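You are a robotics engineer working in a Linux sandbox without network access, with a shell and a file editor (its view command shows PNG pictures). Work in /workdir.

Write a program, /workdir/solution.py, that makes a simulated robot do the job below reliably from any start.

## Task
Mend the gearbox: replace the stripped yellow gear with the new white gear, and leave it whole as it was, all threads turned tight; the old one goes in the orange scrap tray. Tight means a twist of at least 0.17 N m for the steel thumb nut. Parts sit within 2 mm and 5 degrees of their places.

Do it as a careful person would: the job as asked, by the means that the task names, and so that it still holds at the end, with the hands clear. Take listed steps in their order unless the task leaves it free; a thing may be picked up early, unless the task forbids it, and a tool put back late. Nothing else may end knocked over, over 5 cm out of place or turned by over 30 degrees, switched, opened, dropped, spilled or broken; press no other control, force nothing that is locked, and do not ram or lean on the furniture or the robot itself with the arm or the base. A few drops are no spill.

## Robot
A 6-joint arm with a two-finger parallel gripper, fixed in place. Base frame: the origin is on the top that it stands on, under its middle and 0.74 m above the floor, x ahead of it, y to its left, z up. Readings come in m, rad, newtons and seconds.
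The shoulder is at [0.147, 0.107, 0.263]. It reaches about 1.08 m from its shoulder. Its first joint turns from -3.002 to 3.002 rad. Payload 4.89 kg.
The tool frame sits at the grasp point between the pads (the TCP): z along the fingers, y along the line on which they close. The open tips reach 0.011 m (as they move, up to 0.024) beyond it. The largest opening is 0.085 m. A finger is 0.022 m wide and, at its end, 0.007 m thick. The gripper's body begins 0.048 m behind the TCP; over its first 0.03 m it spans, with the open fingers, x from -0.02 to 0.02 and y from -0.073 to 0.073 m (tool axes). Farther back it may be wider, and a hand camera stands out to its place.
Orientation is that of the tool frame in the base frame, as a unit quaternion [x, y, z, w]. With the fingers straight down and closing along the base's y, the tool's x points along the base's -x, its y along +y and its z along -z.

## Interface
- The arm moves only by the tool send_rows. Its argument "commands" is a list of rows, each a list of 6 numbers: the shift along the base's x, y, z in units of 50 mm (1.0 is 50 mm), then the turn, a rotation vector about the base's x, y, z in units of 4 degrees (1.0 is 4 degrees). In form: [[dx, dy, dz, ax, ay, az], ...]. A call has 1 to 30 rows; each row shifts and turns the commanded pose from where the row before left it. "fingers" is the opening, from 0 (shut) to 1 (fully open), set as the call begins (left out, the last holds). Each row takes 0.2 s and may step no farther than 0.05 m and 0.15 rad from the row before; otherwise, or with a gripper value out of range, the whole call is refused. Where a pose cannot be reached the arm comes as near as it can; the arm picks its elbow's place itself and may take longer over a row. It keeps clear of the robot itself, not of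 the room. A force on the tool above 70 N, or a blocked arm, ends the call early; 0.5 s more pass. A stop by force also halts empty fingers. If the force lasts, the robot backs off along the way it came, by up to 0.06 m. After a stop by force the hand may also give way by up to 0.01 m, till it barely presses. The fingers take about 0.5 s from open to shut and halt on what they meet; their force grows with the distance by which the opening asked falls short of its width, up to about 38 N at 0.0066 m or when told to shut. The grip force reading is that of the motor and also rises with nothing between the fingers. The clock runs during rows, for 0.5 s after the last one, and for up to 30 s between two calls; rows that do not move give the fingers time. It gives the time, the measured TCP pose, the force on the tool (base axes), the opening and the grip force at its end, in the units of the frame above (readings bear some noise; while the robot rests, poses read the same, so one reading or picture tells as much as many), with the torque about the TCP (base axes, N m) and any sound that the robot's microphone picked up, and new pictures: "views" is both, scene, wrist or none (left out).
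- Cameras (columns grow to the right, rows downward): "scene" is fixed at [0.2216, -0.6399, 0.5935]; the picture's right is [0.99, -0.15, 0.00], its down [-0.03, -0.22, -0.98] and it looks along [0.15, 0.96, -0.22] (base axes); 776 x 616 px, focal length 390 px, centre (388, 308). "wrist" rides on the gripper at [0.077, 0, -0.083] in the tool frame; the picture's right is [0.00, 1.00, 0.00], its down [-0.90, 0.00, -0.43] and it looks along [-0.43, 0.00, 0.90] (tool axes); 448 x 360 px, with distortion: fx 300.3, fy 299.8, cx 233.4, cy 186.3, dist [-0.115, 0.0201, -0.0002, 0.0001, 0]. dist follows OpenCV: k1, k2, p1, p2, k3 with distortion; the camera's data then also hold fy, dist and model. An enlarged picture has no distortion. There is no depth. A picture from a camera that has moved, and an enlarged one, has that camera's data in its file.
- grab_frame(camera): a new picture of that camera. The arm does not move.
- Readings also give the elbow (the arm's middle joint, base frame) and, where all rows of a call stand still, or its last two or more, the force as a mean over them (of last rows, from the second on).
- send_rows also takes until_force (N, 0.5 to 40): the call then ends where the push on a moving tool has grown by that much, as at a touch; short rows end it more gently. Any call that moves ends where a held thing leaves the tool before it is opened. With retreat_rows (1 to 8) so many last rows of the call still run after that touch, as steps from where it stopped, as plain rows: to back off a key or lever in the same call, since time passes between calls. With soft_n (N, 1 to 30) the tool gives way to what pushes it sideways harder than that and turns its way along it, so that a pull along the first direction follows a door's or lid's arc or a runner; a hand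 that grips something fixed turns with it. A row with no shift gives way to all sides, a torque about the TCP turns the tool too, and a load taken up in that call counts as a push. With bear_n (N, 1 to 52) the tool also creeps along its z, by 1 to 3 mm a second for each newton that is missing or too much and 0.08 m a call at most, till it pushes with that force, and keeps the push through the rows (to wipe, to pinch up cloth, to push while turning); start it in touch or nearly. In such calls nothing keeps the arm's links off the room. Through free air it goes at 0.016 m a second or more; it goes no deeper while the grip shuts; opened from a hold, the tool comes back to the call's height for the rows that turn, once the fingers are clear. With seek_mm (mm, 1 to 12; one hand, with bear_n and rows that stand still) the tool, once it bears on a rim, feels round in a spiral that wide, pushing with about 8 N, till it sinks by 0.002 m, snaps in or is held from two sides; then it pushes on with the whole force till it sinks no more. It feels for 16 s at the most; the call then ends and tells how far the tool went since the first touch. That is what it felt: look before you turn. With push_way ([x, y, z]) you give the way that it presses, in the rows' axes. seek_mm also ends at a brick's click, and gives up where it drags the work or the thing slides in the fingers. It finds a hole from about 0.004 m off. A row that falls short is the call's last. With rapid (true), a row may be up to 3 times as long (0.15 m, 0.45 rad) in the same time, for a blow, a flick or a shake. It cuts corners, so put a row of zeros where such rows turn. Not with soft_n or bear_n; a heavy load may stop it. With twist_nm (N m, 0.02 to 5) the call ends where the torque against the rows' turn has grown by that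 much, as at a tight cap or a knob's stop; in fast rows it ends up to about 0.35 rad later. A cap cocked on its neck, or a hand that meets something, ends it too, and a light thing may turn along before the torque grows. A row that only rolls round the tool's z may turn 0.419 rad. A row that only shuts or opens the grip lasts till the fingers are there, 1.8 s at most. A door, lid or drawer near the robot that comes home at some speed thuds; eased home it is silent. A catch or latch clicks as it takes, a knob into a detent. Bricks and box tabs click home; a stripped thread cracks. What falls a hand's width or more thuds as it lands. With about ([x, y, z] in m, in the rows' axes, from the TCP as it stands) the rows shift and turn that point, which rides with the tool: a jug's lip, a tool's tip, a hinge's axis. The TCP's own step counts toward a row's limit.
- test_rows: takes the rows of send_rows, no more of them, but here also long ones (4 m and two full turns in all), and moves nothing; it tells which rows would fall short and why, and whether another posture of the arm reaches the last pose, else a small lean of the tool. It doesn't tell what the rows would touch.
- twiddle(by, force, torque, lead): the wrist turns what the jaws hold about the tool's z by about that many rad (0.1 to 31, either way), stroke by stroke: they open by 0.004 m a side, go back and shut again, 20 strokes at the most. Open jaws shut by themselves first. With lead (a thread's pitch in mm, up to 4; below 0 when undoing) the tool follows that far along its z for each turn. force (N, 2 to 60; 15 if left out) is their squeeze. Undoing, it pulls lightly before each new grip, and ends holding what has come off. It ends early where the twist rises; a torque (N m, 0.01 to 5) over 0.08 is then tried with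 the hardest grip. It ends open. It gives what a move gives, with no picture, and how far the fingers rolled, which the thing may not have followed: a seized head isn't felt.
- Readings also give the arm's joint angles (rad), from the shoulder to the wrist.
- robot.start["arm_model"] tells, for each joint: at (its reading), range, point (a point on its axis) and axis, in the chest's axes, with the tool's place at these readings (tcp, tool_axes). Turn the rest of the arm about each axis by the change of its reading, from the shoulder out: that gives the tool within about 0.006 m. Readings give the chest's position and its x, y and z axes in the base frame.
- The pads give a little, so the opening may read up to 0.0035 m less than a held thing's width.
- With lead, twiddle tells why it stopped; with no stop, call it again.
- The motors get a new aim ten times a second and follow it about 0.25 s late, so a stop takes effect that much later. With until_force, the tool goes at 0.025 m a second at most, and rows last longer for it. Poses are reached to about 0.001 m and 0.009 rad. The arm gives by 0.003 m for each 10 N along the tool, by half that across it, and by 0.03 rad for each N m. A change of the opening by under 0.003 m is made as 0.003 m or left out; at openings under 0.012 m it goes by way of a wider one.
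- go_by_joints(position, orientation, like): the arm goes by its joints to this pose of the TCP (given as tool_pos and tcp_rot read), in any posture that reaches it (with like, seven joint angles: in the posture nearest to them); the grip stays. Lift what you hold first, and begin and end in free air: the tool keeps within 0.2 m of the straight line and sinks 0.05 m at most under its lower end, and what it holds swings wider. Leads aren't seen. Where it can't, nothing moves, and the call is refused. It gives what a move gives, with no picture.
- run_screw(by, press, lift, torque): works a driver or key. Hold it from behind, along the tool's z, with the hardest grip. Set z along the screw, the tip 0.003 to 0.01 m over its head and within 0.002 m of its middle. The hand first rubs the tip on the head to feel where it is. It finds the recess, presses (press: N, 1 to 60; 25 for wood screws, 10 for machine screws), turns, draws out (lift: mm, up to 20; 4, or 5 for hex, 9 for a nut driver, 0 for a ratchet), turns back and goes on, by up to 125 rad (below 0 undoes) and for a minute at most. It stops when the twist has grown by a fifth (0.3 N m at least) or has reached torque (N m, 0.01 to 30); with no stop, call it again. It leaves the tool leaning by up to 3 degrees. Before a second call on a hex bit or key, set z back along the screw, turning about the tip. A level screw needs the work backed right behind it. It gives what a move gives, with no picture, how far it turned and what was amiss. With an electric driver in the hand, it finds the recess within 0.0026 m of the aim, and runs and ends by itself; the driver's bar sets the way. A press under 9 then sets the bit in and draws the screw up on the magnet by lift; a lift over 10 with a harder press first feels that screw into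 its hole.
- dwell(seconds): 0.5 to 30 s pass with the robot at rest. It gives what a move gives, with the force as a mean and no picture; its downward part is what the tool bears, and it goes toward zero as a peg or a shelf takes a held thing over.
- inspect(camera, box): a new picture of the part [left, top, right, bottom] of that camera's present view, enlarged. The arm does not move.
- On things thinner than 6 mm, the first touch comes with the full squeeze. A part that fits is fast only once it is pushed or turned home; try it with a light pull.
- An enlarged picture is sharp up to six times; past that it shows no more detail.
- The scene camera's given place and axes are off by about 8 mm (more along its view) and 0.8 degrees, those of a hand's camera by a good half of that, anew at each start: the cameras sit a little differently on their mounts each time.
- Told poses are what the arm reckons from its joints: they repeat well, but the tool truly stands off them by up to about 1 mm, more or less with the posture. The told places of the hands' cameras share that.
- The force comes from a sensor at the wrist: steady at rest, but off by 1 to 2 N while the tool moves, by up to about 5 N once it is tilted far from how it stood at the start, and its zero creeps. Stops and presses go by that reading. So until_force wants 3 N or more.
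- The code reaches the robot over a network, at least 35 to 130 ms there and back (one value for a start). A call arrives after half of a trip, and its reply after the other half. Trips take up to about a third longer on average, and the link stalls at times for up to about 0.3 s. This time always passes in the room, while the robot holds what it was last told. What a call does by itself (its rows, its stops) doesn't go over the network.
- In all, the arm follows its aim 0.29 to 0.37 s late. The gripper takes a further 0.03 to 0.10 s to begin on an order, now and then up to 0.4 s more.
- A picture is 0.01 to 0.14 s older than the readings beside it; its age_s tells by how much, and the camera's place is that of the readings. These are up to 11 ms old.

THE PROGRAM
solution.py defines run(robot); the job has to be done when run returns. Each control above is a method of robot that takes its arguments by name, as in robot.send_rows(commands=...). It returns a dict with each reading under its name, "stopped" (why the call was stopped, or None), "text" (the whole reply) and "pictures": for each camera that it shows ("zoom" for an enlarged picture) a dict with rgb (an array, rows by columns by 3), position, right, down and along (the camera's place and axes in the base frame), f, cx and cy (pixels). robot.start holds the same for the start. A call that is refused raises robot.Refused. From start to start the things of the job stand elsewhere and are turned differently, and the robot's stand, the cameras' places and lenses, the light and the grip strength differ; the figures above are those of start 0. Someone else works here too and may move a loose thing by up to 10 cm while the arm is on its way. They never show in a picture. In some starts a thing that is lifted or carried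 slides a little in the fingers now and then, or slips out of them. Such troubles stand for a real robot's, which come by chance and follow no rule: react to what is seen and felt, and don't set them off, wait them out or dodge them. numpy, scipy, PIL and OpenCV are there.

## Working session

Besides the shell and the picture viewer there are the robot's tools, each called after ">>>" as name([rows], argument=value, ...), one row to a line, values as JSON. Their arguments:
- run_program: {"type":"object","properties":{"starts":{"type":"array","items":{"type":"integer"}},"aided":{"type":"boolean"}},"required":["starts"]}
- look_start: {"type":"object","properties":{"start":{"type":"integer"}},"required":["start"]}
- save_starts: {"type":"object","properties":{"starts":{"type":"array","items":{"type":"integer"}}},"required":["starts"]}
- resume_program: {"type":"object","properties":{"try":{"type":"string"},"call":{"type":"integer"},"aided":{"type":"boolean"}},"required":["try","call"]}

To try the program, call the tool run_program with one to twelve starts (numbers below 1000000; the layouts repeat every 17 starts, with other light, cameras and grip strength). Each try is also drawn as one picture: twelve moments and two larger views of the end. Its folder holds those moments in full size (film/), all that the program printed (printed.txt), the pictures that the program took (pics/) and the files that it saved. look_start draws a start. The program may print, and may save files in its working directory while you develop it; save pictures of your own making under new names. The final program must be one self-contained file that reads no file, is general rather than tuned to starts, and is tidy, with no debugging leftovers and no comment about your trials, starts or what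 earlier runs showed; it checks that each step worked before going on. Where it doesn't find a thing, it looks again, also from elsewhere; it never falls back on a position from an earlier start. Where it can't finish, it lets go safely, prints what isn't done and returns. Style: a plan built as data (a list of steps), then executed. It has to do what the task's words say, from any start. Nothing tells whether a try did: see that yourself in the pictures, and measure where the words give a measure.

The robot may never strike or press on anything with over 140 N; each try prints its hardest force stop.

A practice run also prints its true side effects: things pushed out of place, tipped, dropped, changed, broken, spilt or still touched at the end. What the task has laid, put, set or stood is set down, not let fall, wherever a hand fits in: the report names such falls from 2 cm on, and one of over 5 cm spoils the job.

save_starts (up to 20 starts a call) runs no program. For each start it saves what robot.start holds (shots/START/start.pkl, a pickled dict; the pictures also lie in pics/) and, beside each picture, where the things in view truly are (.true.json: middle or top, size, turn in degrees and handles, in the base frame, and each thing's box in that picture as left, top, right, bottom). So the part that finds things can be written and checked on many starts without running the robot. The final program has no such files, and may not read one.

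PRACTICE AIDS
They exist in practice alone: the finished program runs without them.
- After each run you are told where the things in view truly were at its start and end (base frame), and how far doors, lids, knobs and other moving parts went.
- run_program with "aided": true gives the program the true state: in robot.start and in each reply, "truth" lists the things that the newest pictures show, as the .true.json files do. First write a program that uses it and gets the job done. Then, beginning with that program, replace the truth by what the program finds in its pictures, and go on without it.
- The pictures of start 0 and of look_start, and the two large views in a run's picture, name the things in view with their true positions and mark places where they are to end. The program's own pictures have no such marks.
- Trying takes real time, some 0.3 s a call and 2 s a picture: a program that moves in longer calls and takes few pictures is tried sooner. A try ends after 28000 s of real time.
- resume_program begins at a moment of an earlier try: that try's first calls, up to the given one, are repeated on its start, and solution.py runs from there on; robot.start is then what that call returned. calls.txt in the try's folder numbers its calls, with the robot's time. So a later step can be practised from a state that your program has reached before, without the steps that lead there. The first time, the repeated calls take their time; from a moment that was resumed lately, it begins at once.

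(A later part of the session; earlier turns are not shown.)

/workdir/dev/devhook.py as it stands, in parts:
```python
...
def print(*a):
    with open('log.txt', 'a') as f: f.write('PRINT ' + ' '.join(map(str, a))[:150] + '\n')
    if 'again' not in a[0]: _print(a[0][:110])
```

View /tmp/m.png

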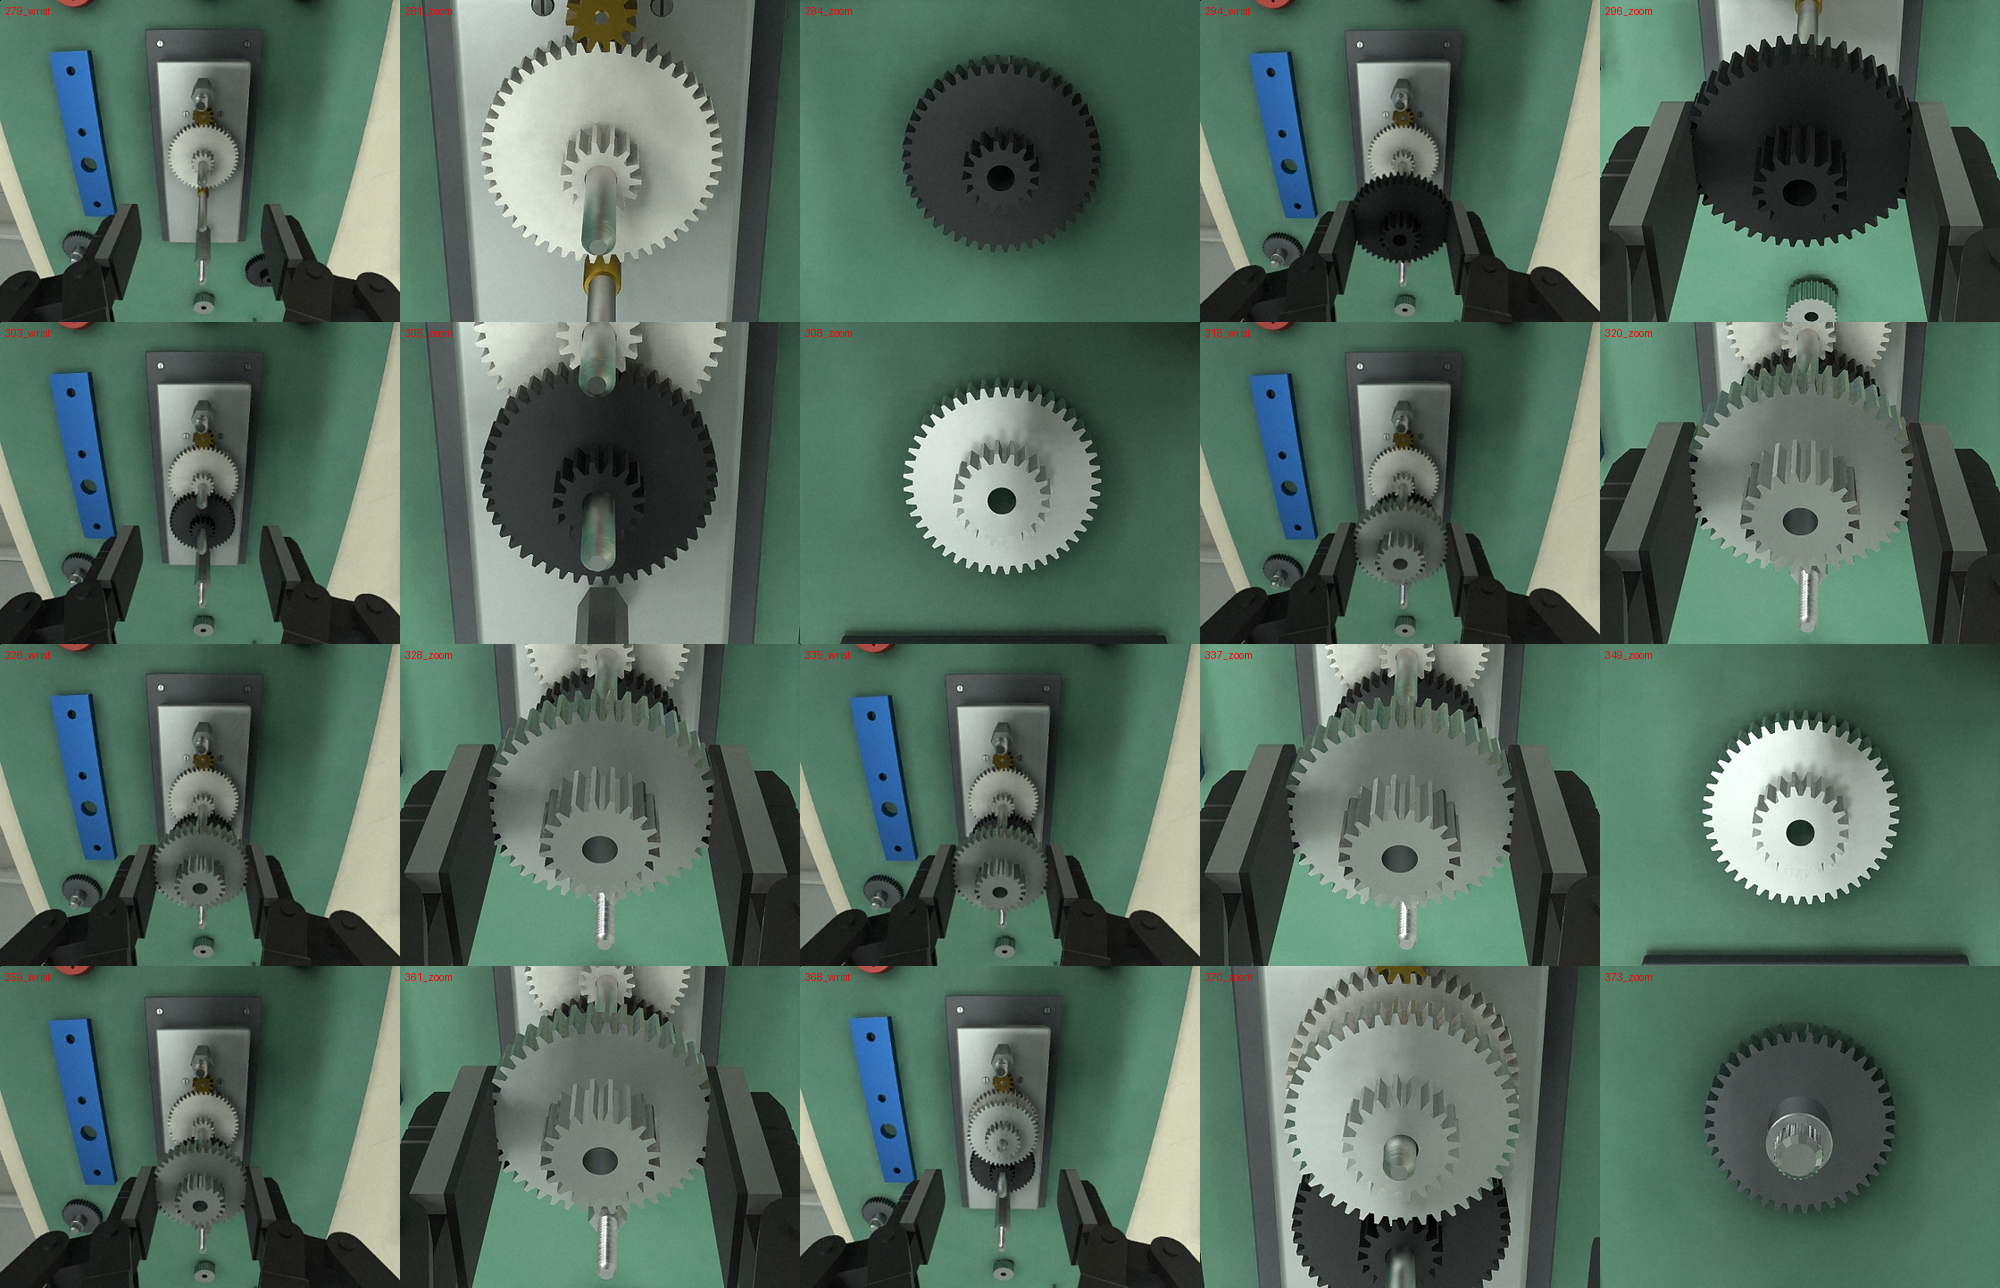

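```bash
cd /workdir && cat > solution.py <<'E'
def run(robot):
    print(robot.start['text'][:1500])
    print({k: v for k, v in robot.start.items() if k not in ('pictures', 'text', 'arm_model')})
E
sed -n 255,270p runs/030_start406/calls.txt; sed -n 320,345p runs/030_start406/calls.txt
```

```text
255 777.0 s send_rows
256 778.4 s send_rows
257 782.5 s send_rows
258 785.0 s send_rows
259 786.8 s send_rows
260 790.3 s send_rows
261 793.2 s send_rows
262 793.3 s grab_frame
263 795.4 s send_rows
264 795.5 s inspect
265 797.5 s send_rows
266 800.8 s send_rows
267 805.8 s send_rows
268 807.5 s send_rows
269 809.4 s send_rows
270 810.7 s send_rows
320 911.5 s send_rows
321 913.2 s send_rows
322 916.7 s send_rows
323 919.2 s send_rows
324 919.3 s grab_frame
325 921.2 s send_rows
326 921.4 s inspect
327 923.3 s send_rows
328 926.6 s send_rows
329 930.0 s send_rows
330 931.7 s send_rows
331 933.4 s send_rows
332 934.7 s send_rows
333 934.8 s grab_frame
334 936.8 s send_rows
335 936.9 s inspect
336 939.0 s test_rows
337 941.3 s send_rows
338 941.4 s inspect
339 943.7 s test_rows
340 945.2 s send_rows
341 946.5 s send_rows
342 950.6 s send_rows
343 953.1 s send_rows
344 954.8 s send_rows
345 958.4 s send_rows
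```

>>> resume_program(try="030_start406", call=289)

```text
start 406: the program ran to its end; ended at 844 s after 0 calls; force stops 1, the hardest at 70 N; side effects: gear silver is still touched; picture: runs/032_start406/film.png
truly, at the start (base frame, m): new white gear middle [0.687, 0.042, 0.017], turned 51.0 degrees; black gear middle [0.564, 0.095, 0.059], turned 0.0 degrees; aluminium gear middle [0.534, 0.095, 0.068], turned 0.0 degrees; steel output gear middle [0.564, 0.095, 0.082], turned 0.0 degrees; blue gear cover middle [0.545, 0.095, 0.082], turned 0.0 degrees; red output disc middle [0.564, 0.095, 0.092], turned 0.0 degrees; steel thumb nut middle [0.485, 0.095, 0.093], turned 0.0 degrees; steel thumb nut middle [0.605, 0.095, 0.093], turned 0.0 degrees; stripped yellow gear middle [0.534, 0.095, 0.05], turned 0.0 degrees; gear scrap top [0.305, 0.165, 0.012], turned 0.0 degrees; gearbox housing middle [0.545, 0.095, 0.053], turned 0.0 degrees; green work board middle [0.545, 0.075, 0.009], turned 0.0 degrees; orange scrap tray middle [0.305, 0.165, 0.021], turned 0.0 degrees; gearbox leaflet middle [0.486, 0.403, 0.133], turned 9.0 degrees
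truly, at the end (base frame, m): new white gear middle [0.533, 0.095, 0.05], turned 53.0 degrees; black gear middle [0.563, 0.095, 0.059], turned 0.0 degrees; aluminium gear middle [0.533, 0.095, 0.09], turned 0.0 degrees; steel output gear middle [0.654, -0.035, 0.022], turned 0.0 degrees; blue gear cover middle [0.535, -0.005, 0.012], turned 0.0 degrees; red output disc middle [0.415, 0.005, 0.013], turned 0.0 degrees; steel thumb nut middle [0.415, 0.164, 0.015], turned -81.0 degrees; steel thumb nut middle [0.736, 0.094, 0.015], turned -82.0 degrees; stripped yellow gear middle [0.304, 0.164, 0.021], turned 0.0 degrees; gear scrap top [0.305, 0.165, 0.012], turned 0.0 degrees; gearbox housing middle [0.544, 0.095, 0.053], turned 0.0 degrees; green work board middle [0.545, 0.075, 0.009], turned 0.0 degrees; orange scrap tray middle [0.305, 0.165, 0.021], turned 0.0 degrees; gearbox leaflet middle [0.486, 0.403, 0.133], turned 9.0 degrees
clock: 843.7
tool_pos: [0.5323, 0.0955, 0.1025]
tcp_rot: [-0.003, 1.0, 0.0, 0.001]
force: [-0.3, -0.2, -0.2]
moment: [0.01, -0.01, 0.01]
gripper_width: 0.0432
finger_force: 2.0
joint angles: [-0.082, 0.328, 0.0, 2.201, 2.532, 1.571, -0.087]
elbow: [0.1969, -0.0039, 0.665]
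joints allow a turn about the tool's z of: [3.142, -2.967]
chest position: [0.0001, -0.0, 0.2629]
chest axes: [[1.0, 0.0, 0.0], [0.0, 1.0, 0.0], [0.0, 0.0, 1.0]]
stops so far: 1, the hardest at 70 N
{'stopped': None, 'clock': 843.7, 'tool_pos': [0.5323, 0.0955, 0.1025], 'tcp_rot': [-0.003, 1.0, 0.0, 0.001], 'force': [-0.3, -0.2, -0.2], 'moment': [0.01, -0.01, 0.01], 'gripper_width': 0.0432, 'finger_force': 2.0, 'joint angles': [-0.082, 0.328, 0.0, 2.201, 2.532, 1.571, -0.087], 'elbow': [0.1969, -0.0039, 0.665], "joints allow a turn about the tool's z of": [3.142, -2.967], 'chest position': [0.0001, -0.0, 0.2629], 'chest axes': [[1.0, 0.0, 0.0], [0.0, 1.0, 0.0], [0.0, 0.0, 1.0]], 'stops so far': '1, the hardest at 70 N'}
```

>>> resume_program(try="030_start406", call=283)

```text
start 406: the program ran to its end; ended at 833 s after 0 calls; force stops 1, the hardest at 70 N; side effects: gear silver is still touched; picture: runs/033_start406/film.png
truly, at the start (base frame, m): new white gear middle [0.687, 0.042, 0.017], turned 51.0 degrees; black gear middle [0.564, 0.095, 0.059], turned 0.0 degrees; aluminium gear middle [0.534, 0.095, 0.068], turned 0.0 degrees; steel output gear middle [0.564, 0.095, 0.082], turned 0.0 degrees; blue gear cover middle [0.545, 0.095, 0.082], turned 0.0 degrees; red output disc middle [0.564, 0.095, 0.092], turned 0.0 degrees; steel thumb nut middle [0.485, 0.095, 0.093], turned 0.0 degrees; steel thumb nut middle [0.605, 0.095, 0.093], turned 0.0 degrees; stripped yellow gear middle [0.534, 0.095, 0.05], turned 0.0 degrees; gear scrap top [0.305, 0.165, 0.012], turned 0.0 degrees; gearbox housing middle [0.545, 0.095, 0.053], turned 0.0 degrees; green work board middle [0.545, 0.075, 0.009], turned 0.0 degrees; orange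 scrap tray middle [0.305, 0.165, 0.021], turned 0.0 degrees; gearbox leaflet middle [0.486, 0.403, 0.133], turned 9.0 degrees
truly, at the end (base frame, m): new white gear middle [0.533, 0.095, 0.05], turned 53.0 degrees; black gear middle [0.563, 0.095, 0.059], turned 0.0 degrees; aluminium gear middle [0.405, 0.095, 0.124], turned 0.0 degrees; steel output gear middle [0.654, -0.035, 0.022], turned 0.0 degrees; blue gear cover middle [0.535, -0.005, 0.012], turned 0.0 degrees; red output disc middle [0.415, 0.005, 0.013], turned 0.0 degrees; steel thumb nut middle [0.415, 0.164, 0.015], turned -81.0 degrees; steel thumb nut middle [0.736, 0.094, 0.015], turned -82.0 degrees; stripped yellow gear middle [0.304, 0.164, 0.021], turned 0.0 degrees; gear scrap top [0.305, 0.165, 0.012], turned 0.0 degrees; orange scrap tray middle [0.305, 0.165, 0.021], turned 0.0 degrees; gearbox housing middle [0.544, 0.095, 0.053], turned 0.0 degrees; green work board middle [0.545, 0.075, 0.009], turned 0.0 degrees; gearbox leaflet middle [0.486, 0.403, 0.133], turned 9.0 degrees; teal t-shirt middle [0.071, 0.305, 0.039], its own corners (two of the hem, then the upper outer ends) [[0.152, 0.3, 0.006], [0.076, 0.282, 0.005], [0.055, 0.403, 0.005], [0.132, 0.232, 0.007]], the middle of its top edge [-0.021, 0.358, 0.006], 17% lying open; white basket middle [0.08, 0.315, 0.04], turned 90.0 degrees
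clock: 833.4
tool_pos: [0.4046, 0.0952, 0.1367]
tcp_rot: [0.002, 1.0, 0.0, -0.002]
force: [-0.6, -0.4, -0.5]
moment: [0.02, -0.06, 0.0]
gripper_width: 0.0432
finger_force: 2.0
joint angles: [-0.115, -0.021, 0.0, 2.499, 2.475, 1.571, -0.112]
elbow: [0.0519, 0.0081, 0.688]
joints allow a turn about the tool's z of: [3.142, -2.793]
chest position: [0.0001, -0.0, 0.2629]
chest axes: [[1.0, 0.0, 0.0], [0.0, 1.0, 0.0], [0.0, 0.0, 1.0]]
stops so far: 1, the hardest at 70 N
{'stopped': None, 'clock': 833.4, 'tool_pos': [0.4046, 0.0952, 0.1367], 'tcp_rot': [0.002, 1.0, 0.0, -0.002], 'force': [-0.6, -0.4, -0.5], 'moment': [0.02, -0.06, 0.0], 'gripper_width': 0.0432, 'finger_force': 2.0, 'joint angles': [-0.115, -0.021, 0.0, 2.499, 2.475, 1.571, -0.112], 'elbow': [0.0519, 0.0081, 0.688], "joints allow a turn about the tool's z of": [3.142, -2.793], 'chest position': [0.0001, -0.0, 0.2629], 'chest axes': [[1.0, 0.0, 0.0], [0.0, 1.0, 0.0], [0.0, 0.0, 1.0]], 'stops so far': '1, the hardest at 70 N'}
```

>>> resume_program(try="030_start406", call=282)

```text
start 406: the program ran to its end; ended at 830 s after 0 calls; force stops 1, the hardest at 70 N; side effects: gear board is still touched; gear silver is still touched; picture: runs/034_start406/film.png
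truly, at the start (base frame, m): new white gear middle [0.687, 0.042, 0.017], turned 51.0 degrees; black gear middle [0.564, 0.095, 0.059], turned 0.0 degrees; aluminium gear middle [0.534, 0.095, 0.068], turned 0.0 degrees; steel output gear middle [0.564, 0.095, 0.082], turned 0.0 degrees; blue gear cover middle [0.545, 0.095, 0.082], turned 0.0 degrees; red output disc middle [0.564, 0.095, 0.092], turned 0.0 degrees; steel thumb nut middle [0.485, 0.095, 0.093], turned 0.0 degrees; steel thumb nut middle [0.605, 0.095, 0.093], turned 0.0 degrees; stripped yellow gear middle [0.534, 0.095, 0.05], turned 0.0 degrees; gear scrap top [0.305, 0.165, 0.012], turned 0.0 degrees; gearbox housing middle [0.545, 0.095, 0.053], turned 0.0 degrees; green work board middle [0.545, 0.075, 0.009], turned 0.0 degrees; orange scrap tray middle [0.305, 0.165, 0.021], turned 0.0 degrees; gearbox leaflet middle [0.486, 0.403, 0.133], turned 9.0 degrees
truly, at the end (base frame, m): new white gear middle [0.533, 0.095, 0.05], turned 53.0 degrees; black gear middle [0.563, 0.095, 0.059], turned 0.0 degrees; aluminium gear middle [0.405, 0.095, 0.017], turned 0.0 degrees; steel output gear middle [0.654, -0.035, 0.021], turned 0.0 degrees; blue gear cover middle [0.535, -0.005, 0.012], turned 0.0 degrees; red output disc middle [0.415, 0.005, 0.012], turned 0.0 degrees; steel thumb nut middle [0.415, 0.164, 0.015], turned -81.0 degrees; steel thumb nut middle [0.736, 0.094, 0.015], turned -82.0 degrees; stripped yellow gear middle [0.304, 0.164, 0.021], turned 0.0 degrees; gear scrap top [0.305, 0.165, 0.012], turned 0.0 degrees; orange scrap tray middle [0.305, 0.165, 0.021], turned 0.0 degrees; gearbox housing middle [0.544, 0.095, 0.052], turned 0.0 degrees; green work board middle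 [0.545, 0.075, 0.009], turned 0.0 degrees; gearbox leaflet middle [0.486, 0.403, 0.133], turned 9.0 degrees; white basket middle [0.08, 0.315, 0.04], turned 90.0 degrees; teal t-shirt middle [0.071, 0.305, 0.039], its own corners (two of the hem, then the upper outer ends) [[0.152, 0.3, 0.006], [0.076, 0.282, 0.005], [0.055, 0.403, 0.005], [0.132, 0.232, 0.007]], the middle of its top edge [-0.021, 0.358, 0.006], 17% lying open
clock: 829.9
tool_pos: [0.4045, 0.095, 0.0303]
tcp_rot: [0.002, 1.0, 0.001, -0.002]
force: [-0.5, 0.3, 0.0]
mean force: [-1.26, 0.17, 4.05]
moment: [-0.09, -0.03, 0.0]
gripper_width: 0.0432
finger_force: 39.9
joint angles: [-0.115, 0.38, 0.0, 2.571, 2.948, 1.571, -0.112]
elbow: [0.2181, -0.0109, 0.658]
joints allow a turn about the tool's z of: [3.142, -2.793]
chest position: [0.0001, -0.0, 0.2629]
chest axes: [[1.0, 0.0, 0.0001], [0.0, 1.0, 0.0], [-0.0001, 0.0, 1.0]]
stops so far: 1, the hardest at 70 N
stopped in row 1: the force on the tool passed its limit at 70 N (the readings are from after the stop); the commanded pose is now the measured one
{'stopped': 'stopped in row 1: the force on the tool passed its limit at 70 N (the readings are from after the stop); the commanded pose is now the measured one', 'clock': 829.9, 'tool_pos': [0.4045, 0.095, 0.0303], 'tcp_rot': [0.002, 1.0, 0.001, -0.002], 'force': [-0.5, 0.3, 0.0], 'mean force': [-1.26, 0.17, 4.05], 'moment': [-0.09, -0.03, 0.0], 'gripper_width': 0.0432, 'finger_force': 39.9, 'joint angles': [-0.115, 0.38, 0.0, 2.571, 2.948, 1.571, -0.112], 'elbow': [0.2181, -0.0109, 0.658], "joints allow a turn about the tool's z of": [3.142, -2.793], 'chest position': [0.0001, -0.0, 0.2629], 'chest axes': [[1.0, 0.0, 0.0001], [0.0, 1.0, 0.0], [-0.0001, 0.0, 1.0]], 'stops so far': '1, the hardest at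 70 N', 'stopped in row 1': 'the force on the tool passed its limit at 70 N (the readings are from after the stop); the commanded pose is now the measured one'}
```

>>> resume_program(try="030_start406", call=281)

```text
start 406: the program ran to its end; ended at 829 s after 0 calls; force stops 0; side effects: none; picture: runs/035_start406/film.png
truly, at the start (base frame, m): new white gear middle [0.687, 0.042, 0.017], turned 51.0 degrees; black gear middle [0.564, 0.095, 0.059], turned 0.0 degrees; aluminium gear middle [0.534, 0.095, 0.068], turned 0.0 degrees; steel output gear middle [0.564, 0.095, 0.082], turned 0.0 degrees; blue gear cover middle [0.545, 0.095, 0.082], turned 0.0 degrees; red output disc middle [0.564, 0.095, 0.092], turned 0.0 degrees; steel thumb nut middle [0.485, 0.095, 0.093], turned 0.0 degrees; steel thumb nut middle [0.605, 0.095, 0.093], turned 0.0 degrees; stripped yellow gear middle [0.534, 0.095, 0.05], turned 0.0 degrees; gear scrap top [0.305, 0.165, 0.012], turned 0.0 degrees; gearbox housing middle [0.545, 0.095, 0.053], turned 0.0 degrees; green work board middle [0.545, 0.075, 0.009], turned 0.0 degrees; orange scrap tray middle [0.305, 0.165, 0.021], turned 0.0 degrees; gearbox leaflet middle [0.486, 0.403, 0.133], turned 9.0 degrees
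truly, at the end (base frame, m): new white gear middle [0.533, 0.095, 0.05], turned 53.0 degrees; black gear middle [0.563, 0.095, 0.059], turned 0.0 degrees; aluminium gear middle [0.405, 0.095, 0.017], turned 0.0 degrees; steel output gear middle [0.654, -0.035, 0.022], turned 0.0 degrees; blue gear cover middle [0.535, -0.005, 0.012], turned 0.0 degrees; red output disc middle [0.415, 0.005, 0.013], turned 0.0 degrees; steel thumb nut middle [0.415, 0.164, 0.015], turned -81.0 degrees; steel thumb nut middle [0.736, 0.094, 0.015], turned -82.0 degrees; stripped yellow gear middle [0.304, 0.164, 0.021], turned 0.0 degrees; gear scrap top [0.305, 0.165, 0.012], turned 0.0 degrees; orange scrap tray middle [0.305, 0.165, 0.021], turned 0.0 degrees; gearbox housing middle [0.544, 0.095, 0.053], turned 0.0 degrees; green work board middle [0.545, 0.075, 0.009], turned 0.0 degrees; gearbox leaflet middle [0.486, 0.403, 0.133], turned 9.0 degrees; white basket middle [0.08, 0.315, 0.04], turned 90.0 degrees; teal t-shirt middle [0.071, 0.305, 0.039], its own corners (two of the hem, then the upper outer ends) [[0.152, 0.3, 0.006], [0.076, 0.282, 0.005], [0.055, 0.403, 0.005], [0.132, 0.232, 0.007]], the middle of its top edge [-0.021, 0.358, 0.006], 17% lying open
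clock: 829.0
tool_pos: [0.4048, 0.0951, 0.0296]
tcp_rot: [0.001, 1.0, 0.002, -0.001]
force: [0.0, -0.1, 0.4]
moment: [0.0, -0.01, 0.02]
gripper_width: 0.0576
finger_force: 0.1
joint angles: [-0.117, 0.384, 0.0, 2.573, 2.953, 1.567, -0.115]
elbow: [0.2191, -0.012, 0.6572]
joints allow a turn about the tool's z of: [3.142, -2.793]
chest position: [0.0001, -0.0, 0.2629]
chest axes: [[1.0, 0.0, 0.0], [0.0, 1.0, 0.0], [0.0, 0.0, 1.0]]
{'stopped': None, 'clock': 829.0, 'tool_pos': [0.4048, 0.0951, 0.0296], 'tcp_rot': [0.001, 1.0, 0.002, -0.001], 'force': [0.0, -0.1, 0.4], 'moment': [0.0, -0.01, 0.02], 'gripper_width': 0.0576, 'finger_force': 0.1, 'joint angles': [-0.117, 0.384, 0.0, 2.573, 2.953, 1.567, -0.115], 'elbow': [0.2191, -0.012, 0.6572], "joints allow a turn about the tool's z of": [3.142, -2.793], 'chest position': [0.0001, -0.0, 0.2629], 'chest axes': [[1.0, 0.0, 0.0], [0.0, 1.0, 0.0], [0.0, 0.0, 1.0]]}
```

```bash
cd /workdir && cp final_030.py solution.py && cat src/p0_head.py src/p1_shapes.py
```

```text
"""Mend the gearbox: strip it down, swap the yellow gear for the white one, build it up again.

Lengths are in millimetres and angles in radians; a pose is a 4 x 4 matrix in the base frame.
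"""
from collections import namedtuple
from contextlib import suppress
from copy import copy
from dataclasses import dataclass
from itertools import product
from operator import itemgetter

import cv2
import numpy as np
from scipy.optimize import least_squares
from scipy.spatial.transform import Rotation

UP = np.array([0.0, 0.0, 1.0])


# ---------------------------------------------------------------- poses

def pose(place=(0, 0, 0), turn=(0, 0, 0)):
    """The pose with this origin and this rotation vector."""
    matrix = np.eye(4)
    matrix[:3, :3] = Rotation.from_rotvec(turn).as_matrix()
    matrix[:3, 3] = place
    return matrix


def level(x=0.0, y=0.0, z=0.0, yaw=0.0):
    return pose((x, y, z), (0, 0, yaw))


def inverse(matrix):
    return np.linalg.inv(matrix)


def mapped(matrix, points):
    return np.asarray(points, float) @ matrix[:3, :3].T + matrix[:3, 3]


def yaw_of(matrix):
    return np.arctan2(matrix[1, 0], matrix[0, 0])


def tilt_of(matrix):
    return np.arccos(np.clip(matrix[2, 2], -1, 1))


def wrapped(angle, period=2 * np.pi):
    return (angle + period / 2) % period - period / 2


def unit(vector):
    return vector / np.linalg.norm(vector)


def apart(one, other):
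    """The level distance between the origins of two poses."""
    return np.linalg.norm(one[:2, 3] - other[:2, 3])


def lifted(matrix, rise):
    return level(z=rise) @ matrix


def flipped(matrix, height):
    """The pose turned upside down about the point at this height in it."""
    return matrix @ pose((0, 0, 2 * height), (np.pi, 0, 0))


def turn_between(start, end):
    """The rotation vector, in the base's axes, that turns one pose into the other."""
    return Rotation.from_matrix(end[:3, :3] @ start[:3, :3].T).as_rotvec()


# ---------------------------------------------------------------- what things look like

# edges: rows of x, y, z and the heading of the edge's normal; period: the turn after which it looks the same
Shape = namedtuple('Shape', 'edges solids period')
UNDERSIDE = 5.0         # edges lower than this are on faces that look down
# an upright box, or the cylinder inside it
Solid = namedtuple('Solid', 'middle half round')


def block(x, y, low, high, half_x, half_y):
    return Solid(np.array([x, y, (low + high) / 2]), np.array([half_x, half_y, (high - low) / 2]), False)


def drum(x, low, high, radius):
    return block(x, 0, low, high, radius, radius)._replace(round=True)


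def polar(radius, angle, z, heading, x=0.0, y=0.0):
    return np.column_stack(np.broadcast_arrays(x + radius * np.cos(angle), y + radius * np.sin(angle), z, heading))


def ring(z, radius, x=0.0, y=0.0, points=None):
    angle = np.linspace(0, 2 * np.pi, points or int(12 + 5 * radius), endpoint=False)
    return polar(radius, angle, z, angle, x, y)


def oblong(z, half_x, half_y, gap=3.0, corner=3.0):
    along, across = (np.linspace(corner - half, half - corner, int(2 * half / gap)) for half in (half_x, half_y))
    sides = [(along, side * half_y, z, np.pi / 2) for side in (-1, 1)]
    sides += [(side * half_x, across, z, 0.0) for side in (-1, 1)]
    return np.vstack([np.column_stack(np.broadcast_arrays(*side)) for side in sides])


def teeth(z, count, tip, flanks):
    """Teeth round a wheel; each flank point is given by its radius, half the tooth's width there and its slant."""
    angle = (np.arange(count) + 0.375) * 2 * np.pi / count
    rows = [polar(tip, angle, z, angle)]
    for radius, half, slant in flanks:
        rows += [polar(radius, angle + side * half / radius, z, angle + side * slant) for side in (-1, 1)]
    return np.vstack(rows)


def radius_of(shape):
    return np.linalg.norm(shape.edges[:, :2], axis=1).max()


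def joined(pieces):
    """One shape, to be seen from above, out of pairs of an unturned pose and a shape."""
    edges = [shape.edges[shape.edges[:, 2] > UNDERSIDE] + np.append(place[:3, 3], 0) for place, shape in pieces]
    solids = [solid._replace(middle=solid.middle + place[:3, 3]) for place, shape in pieces for solid in shape.solids]
    return Shape(np.vstack(edges), solids, 2 * np.pi)


@dataclass(eq=False)
class Part:
    name: str
    shape: Shape            # with all its fine edges, and its origin in the middle of its underside
    rough: Shape            # with the edges that show from afar
    tint: str
    width: float            # between the pads
    rim: float              # the top of the side that is gripped
    waist: float            # the middle of that side
    seat: np.ndarray        # its pose in the housing
    entry: float            # the top of the shaft or stud that it is slid on to
    sure: float             # the score from which it counts as seen
    threaded: bool = False

    def middle(self, place):
        return mapped(place, self.waist * UP)


def gear(name, tint, count, hub, x, z, entry, top=None):
    pitch = count / 2
    rings = [ring(0, 3.3, points=40)] + (top or [ring(18, 3.3, points=40)])
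    wheel = [teeth(face, count, pitch + 1, [(pitch - 0.5, 0.92, 1.23), (pitch + 0.3, 0.65, 1.23)]) for face in (0, 8)]
    solids = [drum(0, 0, 8, pitch - 0.5)] + [drum(0, 0, height, radius) for height, radius in hub]
    return Part(name, Shape(np.vstack(wheel + rings), solids, 2 * np.pi / count),
                Shape(np.vstack([ring(0, pitch), ring(8, pitch), *rings]), solids, 0),
                tint, count - 1, 8, 4, level(x, 0, z), entry, 0.5)


def thumb_nut(name, x):
    rings = [ring(14, 3.35, points=50), ring(0, 3.6, points=25), ring(0, 6.7, points=25)]
    knurl = [teeth(face, 28, 12.35, [(12.0, 0.6, 0.9)]) for face in (4, 14)]
    solids = [drum(0, 4, 14, 12), drum(0, 0, 14, 6.7)]
    return Part(name, Shape(np.vstack(knurl + rings), solids, 2 * np.pi / 28),
                Shape(np.vstack([ring(4, 12), ring(14, 12), *rings]), solids, 0),
                'grey', 23.6, 14, 9, level(x, 0, 86), 97, 0.68, True)


def output_disc():
    plain = Shape(np.vstack([ring(face, radius) for face in (0, 9) for radius in (16.8, 5.1)]), [drum(0, 0, 9, 17)], 0)
    holes = [ring(face, 1.0, x, y, 8) for face in (0, 9) for x, y, _, _ in ring(face, 12, points=8)]
    return Part('red disc', Shape(np.vstack([plain.edges, *holes]), plain.solids, np.pi / 4), plain,
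                'red', 34, 9, 4.5, level(19, 0, 87), 95, 0.68)


def gear_cover():
    bores = ((-60, 3.45), (-11, 3.45), (19, 7.3), (60, 3.45))
    holes = [ring(face, radius, x) for face in (0, 8) for x, radius in bores]
    sides = [oblong(face, 74, 15, 2, 1) for face in (0, 8)]
    shape = Shape(np.vstack(sides + holes), [block(0, 0, 0, 8, 74, 15)], 2 * np.pi)
    return Part('blue cover', shape, shape, 'blue', 30, 8, 4, level(0, 0, 78), 97, 0.65)


def bare_housing():
    screws = [ring(16.3, 2.0, x, y, 30) for x in (-86, 86) for y in (-31, 31)]
    screws += [ring(39.6, 2.35, -41, y, 30) for y in (-12, 12)]
    edges = [oblong(14.7, 95.7, 41.7, 4), oblong(38.7, 75.5, 30.4, 4), *screws]
    edges += [ring(top, radius, x, points=24) for (x, _, top), radius in zip(PINS, (2.0, 1.5, 1.5, 2.0))]
    solids = [block(0, 0, 8, 14.7, 95.7, 41.7), block(0, 0, 8, 38.7, 75.5, 30.4), drum(-41, 39, 49, 7)]
    solids += [drum(x, 39, top, 3) for x, _, top in PINS] + [drum(x, 39, 78, 6.5) for x in (-60, 60)]
    return Shape(np.vstack(edges), solids, 2 * np.pi)


YELLOW = gear('yellow gear', 'yellow', 48, [(18, 7.5)], -11, 41, 85)
WHITE = gear('white gear', 'grey', 48, [(18, 7.5)], -11, 41, 85)
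BLACK = gear('black gear', 'grey', 46, [(18, 8.5)], 19, 50, 90)
ALUMINIUM = gear('aluminium gear', 'grey', 44, [(18, 10.5)], -11, 59, 85)
STEEL = gear('steel gear', 'grey', 40, [(18.5, 7), (27, 4.5)], 19, 68, 90, [ring(18.5, 6.9), ring(27, 3.55)])
COVER = gear_cover()
FIRST_NUT, SECOND_NUT = thumb_nut('first thumb nut', -60), thumb_nut('second thumb nut', 60)
UPTURNED_BOSS = Shape(ring(18, 6.7), [], 0)       # all that tells a nut that lies upside down
DISC = output_disc()
STACK = [BLACK, ALUMINIUM, STEEL, COVER, FIRST_NUT, SECOND_NUT, DISC]     # above the stripped gear, from below

PINS = [(-60, 0, 97), (-11, 0, 85), (19, 0, 90), (60, 0, 97)]       # the tops of the studs and shafts
HOUSING = bare_housing()
GEARBOX = joined([(level(), HOUSING)] + [(part.seat, part.rough) for part in (COVER, FIRST_NUT, SECOND_NUT, DISC)]
                 + [(part.seat, Shape(np.zeros((0, 4)), part.shape.solids, 0))
                    for part in (YELLOW, BLACK, ALUMINIUM, STEEL)])
TRAY = Shape(np.vstack([oblong(34, 55, 50, 3, 12), oblong(34, 52, 47, 3, 12)]),
             [block(x, 0, 8, 34, 1.5, 50) for x in (-53.5, 53.5)]
             + [block(0, y, 8, 34, 55, 1.5) for y in (-48.5, 48.5)], np.pi)
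BOARD_TOP, TRAY_FLOOR = 8.0, 12.0
```

```bash
cd /workdir && cat dev/x_*.py | head -150; ls dev; cat dev/build.py; head -c 3000 runs/031_start406/printed.txt
```

```text
_follow = Arm.follow
_st = {'armed': False}
def follow(self, poses, **options):
    job, rng = _st.get('job'), _st.get('rng')
    if self.held and _st['armed'] and not options and apart(poses[-1], self.aim) > 40:
        local = np.array([(inverse(job.housing) @ p)[:2, 3] for p in poses[:-1]])
        zone = np.flatnonzero((np.abs(local) < (112, 58)).all(1))
        if len(zone):
            k = int(rng.choice(zone)); part = self.held; _st['armed'] = False
            if k: _follow(self, poses[:k])
            with open('log.txt', 'a') as f: f.write('INJECT drop %s at %s\n' % (part.name, local[k].round()))
            self.held = None
            _follow(self, poses[k:k + 3], fingers=(part.width + 4) / 85)
            _follow(self, [self.aim] * 3, fingers=0)
            self.held = part; self.check_hold(); return False
    return _follow(self, poses, **options)
Arm.follow = follow
def _carry(job, part):
    if _st['armed']:
        job.take(part); job.arm.travel(job.over(job.housing @ part.seat)); job.lay_aside(part)
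    else: job.remove(part)
def run(robot):
    job = _st['job'] = Job(robot); _st['rng'] = np.random.default_rng(int(abs(robot.start['tool_pos'][0]) * 1e4))
    for name, action, part in make_plan()[:5]:
        dev('step ' + name, job); job.carry_out(action, part)
    out = []
    for part in (*reversed(STACK), YELLOW, WHITE):
        dev('step drop ' + part.name, job); _st['armed'] = True; t = job.arm.reading['clock']
        try:
            job.carry_out(_carry if part is WHITE else Job.remove, part); res = 'ok'
        except Exception as e:
            dev('gave up', job); res = 'FAIL'
            with suppress(Exception): job.let_go()
            job.loose.pop(part, None); job.tried = []
        truth = _truth(job, _word(part.name)) if res == 'ok' else None
        with open('log.txt', 'a') as f: f.write('RESULT %s %s %.0f s %s\n' % (part.name, res, job.arm.reading['clock'] - t, truth))
        out.append(part.name[:3] + ':' + res)
        if job.arm.reading['clock'] > 3000: break
    job.withdraw(); _print(' '.join(out))
_follow, _slide = Arm.follow, Job.slide_on
_st = {'drops': {}}
_init = Job.__init__
def init(self, robot):
    _init(self, robot); _st['job'] = self
    _st['rng'] = np.random.default_rng(int(abs(robot.start['tool_pos'][0]) * 1e4) + int(np.asarray(robot.start['pictures']['wrist']['rgb']).sum()))
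def follow(self, poses, **options):
    rng, job = _st['rng'], _st['job']
    if self.held and not options and apart(poses[-1], self.aim) > 40 and _st['drops'].get(self.held.name, 0) < 1 and rng.random() < P_DROP:
        local = np.array([(inverse(job.housing) @ p)[:2, 3] for p in poses[:-1]])
        zone = np.flatnonzero((np.abs(local) < (112, 58)).all(1))
        k = int(rng.choice(zone)) if len(zone) and rng.random() < P_ZONE else int(rng.integers(0, len(poses) - 1)); part = self.held
        _st['drops'][part.name] = 1
        if k: _follow(self, poses[:k])
        with open('log.txt', 'a') as f: f.write('INJECT drop %s at %s\n' % (part.name, local[k].round()))
        self.held = None
        _follow(self, poses[k:k + 3], fingers=(part.width + 4) / 85)
        _follow(self, [self.aim] * 3, fingers=0)
        self.held = part; self.check_hold(); return False
    return _follow(self, poses, **options)
def slide_on(self, part, tool):
    rng = _st['rng']
    if rng.random() < P_OFF:
        a = rng.random() * 6.283; d = 0.7 + 0.8 * rng.random(); tool = level(d * np.cos(a), d * np.sin(a)) @ tool
        with open('log.txt', 'a') as f: f.write('INJECT offset %.1f %.1f\n' % (d * np.cos(a), d * np.sin(a)))
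    return _slide(self, part, tool)
Arm.follow, Job.slide_on, Job.__init__ = follow, slide_on, init
P_DROP, P_ZONE, P_OFF = 0.22, 0.75, 0.25
def run(robot):
    job = Job(robot)
    for name, action, part in make_plan()[:3]: job.carry_out(action, part)
    arm = job.arm; arm.travel(job.over(job.housing))
    with open('reach.txt', 'w') as f:
        for y in range(120, -161, -40):
            s = ''
            for x in range(-300, 61, 20):
                c = '.'
                for k, lean in enumerate((0, 0.15, 0.3, 0.5)):
                    p = job.bench @ level(x, y, 34)
                    t = level(*p[:3, 3], job.yaw if k == 0 else azimuth(p)) @ pose(turn=(0, lean, 0)) @ DOWN
                    if arm.reaches(t): c = '#123'[k]; break
                s += c
            f.write('%5d ' % y + s + '\n')
        for dx, dy in ((0, 0), (20, 0), (20, 15), (20, -15), (0, 15)):
            for yaw in (0, 0.5, 1.57, -1.57):
                f.write('%s %s %s\n' % ((dx, dy), yaw, ['#' if arm.reaches(job.bench @ level(-240 + dx, 70 + dy, 34, yaw) @ pose(turn=(0, lean, 0)) @ DOWN) else '.' for lean in (0, .1, .2, .3, .4)]))
        arm.travel(lifted(job.over(job.bench @ level(-240, 70)), 0))
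        t = job.bench @ level(-240, 70, 34) @ DOWN
        f.write(robot.test_rows(commands=arm.rows([t])))

import base64, zlib
def run(robot):
    st = pickle.loads(zlib.decompress(base64.b64decode('eJzt3HmMlHcdx/EZmGG5Cr1U6rnVBDeGYqFtrLVlxpIAYWQJVCXEIszxwGzY3YE5aEEbllj2kMk2woMtmjSYGhtNtGoU6UadpYlplOIB9B/bQptCE6Ky/FErR8v67M48w+zu7OzM/H7PM7959v1Ks+w+1/f4zB7haIfn4PZprmFP6E3phmgslWhp36KnP9yeatu2c+HGcCyuLWxLtSZbgvF4cKeenr0xroVj7YlkPBVO6gf0tHf4Sj3d0B7JXnJAD7j26kvdIb1LX6s3BdwBT8DTqUe9aW8kuXObNnTTlM336z3d2fNT0+4H9ebm5pWDhuE3AVdSD/Us7fDftWru1cEB3zf/pW/r2B3OuHJaml75zO7pe/yR7HHfw7nrzPMbN27+2k8urPO7Rvlg6OHGdQuOHVl9tOGsb/T5kS75dKONtDektYejetQTbRiaKzpj5FS3GH2G3k73XTOe++6CK8Fnuzfln/v+Mu+sNTft8Q9kj2fM68zzjxx677jn3Ng+B6vp05McWn6pNtfOPfOOUT4T3ud/9L+LNuXXmbpr/8W/zkv4c8d9a3LXmeff/PnLz73+w8iYNt258qXbG9XmtIQWTGoRfYPxcpv5WLQlqTVu0YJxPT0z1BoMb819MCfYmmpraW9JtZlnE0lNa81+oKW9rbFYQtOHXrLT41qkMdKSCJccfeui3iPXjY2mZ6Zn9s5fm2/50LcOvPj9a53+72SPZ8zrzPORdW2RV66On9CMI0+89NDlxjHni45+c2LoMyfSmIym2kKN7alkyZa/O3/rgf3/G/A1fe6r95z6wvP5lro7Bv95ZueT/s9mj2fM68zzD73ZvWtf75f7pbQ8d3NLPJEss+PDJw95H3h9wHfPvVe+fun87/IdXT78W+1u7y5/7njGvM48/+i5zree3v3AmI6uV9PxrJ1aa2vssewrpVS3/z7T88JrxtP/tL5rxe8/+ni+m/5PDwS6LyX8ueMZ8zrz/C9/fWH5ikxonG7Mz4YyuzVe9CmtMRzboZVuNn7mi39ZfW3A98zH7+s7seZH+WaOnlzxzB96O/yHsscz23PXmecHNq1c+rG9/jHNmC+GSppNpY0v6UOfct5QLBiPjO131feG/jM6npOeElpU+PX928W+vj98Z3JK6boAAAAAAAAAAAAAAAAAAAAAAAAAAAAAAAAAAAAAAAAAAAAAAAAAAAAAAAAAAAAAAAAAAAAAAAAAAAAAAAAAAAAAoCx31WrduUPJWW31sdYL8R1VsElZz3EyCTsqf5GynuNkEnZU/iJlPcfJJOyo/EXKeo6TSdhR+YuU9BhHE99RBZuU9BhHE99RRZscb6cFx4ffLbyLQCwMBBMhEMUQiGIIRDEEohgCURGBKIlAFEMgiiEQxRCIYghEMQSiGAJRDIEohkAUQyCKIRDFEIhiCEQxBKIYAlEMgSiGQBRDIIohEMUQiGIIRDEEohgCUQyBKIZAFEMgiiEQxRCIYghEMQSiGAJRDIEohkAUQyCKIRDFEIhiCEQxBKIYAlEMgSiGQBRDIIohEMUQiGIIRDEEohgCUQyBKIZAFEMgiiEQxTgkkHGqFbZRJ68XBwXCJJNlDFtnccQQBKLYEE76nxA7YQarx7B1GCfMYPUYts7iiCEIRLEh+JKl1gxWj2HrME6YweoxbB3GCTNYPYYts5hV6nqI0ePU7SzWt2/DEDZPVNfN2zCE7TPVc+82DGH/TPXcu/VD1GCoOm7d+iFqMdWIInXVuSV9KzWWzMnqtG1lxsrXq7fGR7RvPfsHkjSbXY2P6d9i9s8jaTibGi8ygLVqMA6B1HyufKV6a3zUCHawbZqCuWRMZ0vfo0awhW3TFMxFILUe7EahbM166XvUCLawbZqCuaRMZ0vjI0ewhW3TFL5XN42PHMEW9o2TH4tAaj/XyIp11PjYCUTuVWgupwQidrdKg8nOo0a/2yv8gNrPZfxMdaOjylpTLxCB+8seW17P43cy8oAsVndepGuRB5Q7uLSWx2+k8COZrG59xBjiBRWZStaff9Sk+cI5CESF7gvmEK2mykjyfqyqTf/mGMK1FBrIsjAKZ7Dj7/ZWf7drcgViwyRiFYYDKXMP8noevx17WD9E9Te7CMSKIaq/2VVZIOJzlbpN+uZLTGIdoQqVBFJivHxahU2Vvinf9qhjdhBb+IQ7Fakw/Ft4Nv6TBjVI3H7RnRJ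IhSRuv+hOCaRCErdfdKcEUiGJ2y+2UpESMr6p1x+J6y+yUqESfIbIJ1SCQOQTKkEg8gmVcFog+YVMeJVlhgsQSI65kYmvso6bQG4wN1LGVVYZLkAgeeUMI3P/xXYqFoiNv6mnCpnrL7JSoUBcTvsMKYfE9RdZqZtAKiVx/UVWKlSCQOQTKuG8b+rlkLn+YjsVKEEg8glVIBD5hCoQiHRiFQhEPqEK/JQln1AFApFPqASByCdUgu8h8gmVkPhvXeuIzPUX26lACQKRT6gEgcgnVIJApBMrQSDSubM/KFV9N4FIJlaCQEptpsqVllui6N0uAim+laqVV6JU6doupxZKrkPUBCUmvJtAJBMrQSDSCZVwT7JApG5+/J1WX8k9iQKRuvXSO626mts9ib6pS9166aVWX63Mvy3uCBJ3XnqnouVquiUbyVt5efsUvd/xZC69rIWK3DsZSN/8hEsVuHUysGD3rFWEbYHIZMXEkvYpzNZFAgAAAAAAAAAAAAAAAAAAAAAAAAAAAAAAAAAAAAAAAAAAAAAAAAAAAAAAAAAAAAAAAAAAAAAAAAAAAAAAAAAAAAAAAAAAAAAAAAAAAMCkdfD01Ow7elIPpb1b4prWrkc90YaAa68endGlr9WbAu7AVOODOekpm+/Ve7qzx6ZGb21ubl45aBh+E3AZD+hZOvvV611Lli88seRq98+WZJ/ZFku1J4s80xPwdGafev9ET+3Yddtbm3cMDvje+Mj1n976q6Dvb3d86se3zezK9H/pyurgDz7InH/+hf4zrwYz5x88+ORl47qzL634+95vrM/0nZ8d2/ALd/+L+qznVk3v8gWWL95x6th63y2L33n5ceO6xkjLHwffmOcvvaRLvuwkIa09HB13kpjRZ+jtdN8147nvLrgSfLZ7k898wvvLvLPW3LTHP5A9njGvM88/cui9455z68b0MThswLfg2JHVRxvO+kafL9rntC1xY+URfYPeFN0x9KZonEa783K3ZbK/3tef/fVm/9BjJrjr7kS22cNhf+FdPV3jvHpulBvt9v4yyvmf8o/41XW7WU7rLJlIMLfprg+dis1/eqPP0/uPO7+yb6lvMHbhz7+Zu8d/MZfItmX7M3fsv+ib/Vpy7vELJ32f7D/9n8Ht7flEFvf1HTxx4WTm6IzPn/6EcV0liWwoeyct2XqbwuVE4N/tL3aXsZNgp66lUgv/D0pI55M=')))
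    robot.start = robot.send_rows(commands=[[0] * 6], views='both')
    job = Job(robot); P = {p.name: p for p in (WHITE, YELLOW, *STACK)}; b = st['b']
    job.housing, job.bench, job.tray = st['housing'], st['bench'], st['tray']
    job.seated = [P[x] for x in st['seated']]; job.loose = {P[k]: x for k, x in st['loose'].items()}
    job.board, job.green, job.arm.mount = b['board'], b['green'], b['mount']
    G = [(p, [Solid(*x) for x in ss]) for p, ss in b['ground']]; job.ground, job.arm.backdrop = [(G[0][0], [s]) for p, ss in G[:-1] for s in ss], G[-1:]
    dev('board', job)
    plan = make_plan(); k = next(i for i, s in enumerate(plan) if 'put the blue cover on' in s[0])
    for name, action, part in plan[k:k + 1]:
        try:
            dev('step ' + name, job); job.carry_out(action, part)
        except Exception as trouble:
            dev('gave up', job); print(f'Gave up: {trouble}'); return
    print('The gearbox is mended.')
def run(robot):
    job = Job(robot); arm = job.arm
    job.find_gearbox()
    print(arm.reading['text']); print((inverse(arm.aim) @ arm.tool).round(3))
    arm.set_fingers(60); print((inverse(arm.aim) @ arm.tool).round(3))
    job.learn_camera()
    arm.travel(job.over(job.housing))
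    for z in (30, 137, 280):
      print('z', z)
      for y in range(-200, 161, 60):
        line = ''
        for x in range(-300, 301, 60):
            p = mapped(job.bench, (x, y, z)); d = p - arm.aim[:3, 3]
            t = robot.test_rows(commands=[[d[0] / 50, d[1] / 50, 0, 0, 0, 0], [0, 0, d[2] / 50, 0, 0, 0]])['text']
            line += ' .' if 'every row' in t else ' B' if 'body' in t else ' X'
            if 'every row' not in t and 'body' not in t: last = t
        print('%5d' % y, line)
    print(t); print({k: v for k, v in robot.test_rows(commands=[[20, 0, 0, 0, 0, 0]]).items() if k != 'pictures'})
def run(robot):
    job = Job(robot); arm = job.arm
    job.find_gearbox(); job.learn_camera()
    nut = FIRST_NUT
    def state(tag):
        r = arm.reading
        t = robot.grab_frame(camera='wrist')['truth']; p = (job.housing @ nut.seat)[:2, 3] / 1000
        n = [x for x in t if 'nut' in x['name'] and np.linalg.norm(np.array(x['centre'][:2]) - p) < 0.02]
        h = [x for x in t if 'cover' in x['name']]
        print('@', tag, 'hand %.1f' % np.degrees(hand_yaw(arm.tool)), 'nut', n and n[0]['yaw'], 'cover', h and h[0]['yaw'], 'Mz', r['moment'][2], 'ff', r['finger_force'], 'Fz', r['force'][2], (r['stopped'] or '')[:60],
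              ' '.join(x for x in r['text'].split('\n') if any(k in x for k in ('rolled', 'strokes', 'sound', 'heard'))))
    def regrip():
        arm.set_fingers(38); arm.rise(); job.grip_nut(nut, 86); arm.set_fingers(0); arm.set_fingers(0)
    regrip(); state('start')
    arm.follow([arm.aim @ level(yaw=-np.radians(3 * k)) for k in range(1, 11)]); state('undone')
    for T in (0.04, 0.08, 0.12, 0.16, 0.2, 0.25, 0.3, 0.4):
        regrip()
        arm.follow([arm.aim @ level(yaw=np.radians(1.5 * k)) for k in range(1, 31)], twist_nm=T); state('T=%.2f' % T)
    for T in (0.17, 0.2, 0.24, 0.3, 0.4, 0.24):
        regrip()
        arm.twiddle(by=-2, force=60, lead=-PITCH); state('undo')
        regrip()
        arm.twiddle(by=8, force=20, lead=PITCH, torque=T); state('twiddle %.2f' % T)
base.py
build.py
cases.py
common.py
devhook.py
fake.py
fix1.pkl
fix15.pkl
fix27.pkl
fix4.pkl
fix5.pkl
fix7.pkl
geo1.py
geo2.py
geo3.py
geo4.py
geo5.py
geo6.py
geo7.py
jumps.py
mkresume.py
mont.py
mount006.pkl
mount008_1.pkl
mount008_15.pkl
mount008_27.pkl
mount008_4.pkl
mount008_5.pkl
mount008_7.pkl
show.py
story.py
stud1.py
stud2.py
sub.py
t1.py
t2.py
t3.py
t4.py
t5.py
t6.py
vis0.py
x_drops.py
x_inject.py
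x_reach.py
x_resume.py
x_short.py
x_torque.py
import sys, glob, re
src = ''.join(open(f).read() for f in sorted(glob.glob('/workdir/src/p*.py')))
if len(sys.argv) > 1 and sys.argv[1] == 'final':
    src = re.sub(r'^ *for view in views:\n *dev\(.*\n', '', src, flags=re.M)
    src = re.sub(r'^ *dev\(.*\n', '', src, flags=re.M)
else:
    src += open('/workdir/dev/devhook.py').read()
    for extra in sys.argv[1:]: src += '\n' + open(extra).read()
src = re.sub(r'\n{4,}', '\n\n\n', src)
open('/workdir/solution.py', 'w').write(src)
compile(src, 'solution.py', 'exec'); print(src.count('\n'), 'lines')
The gearbox is mended.
```

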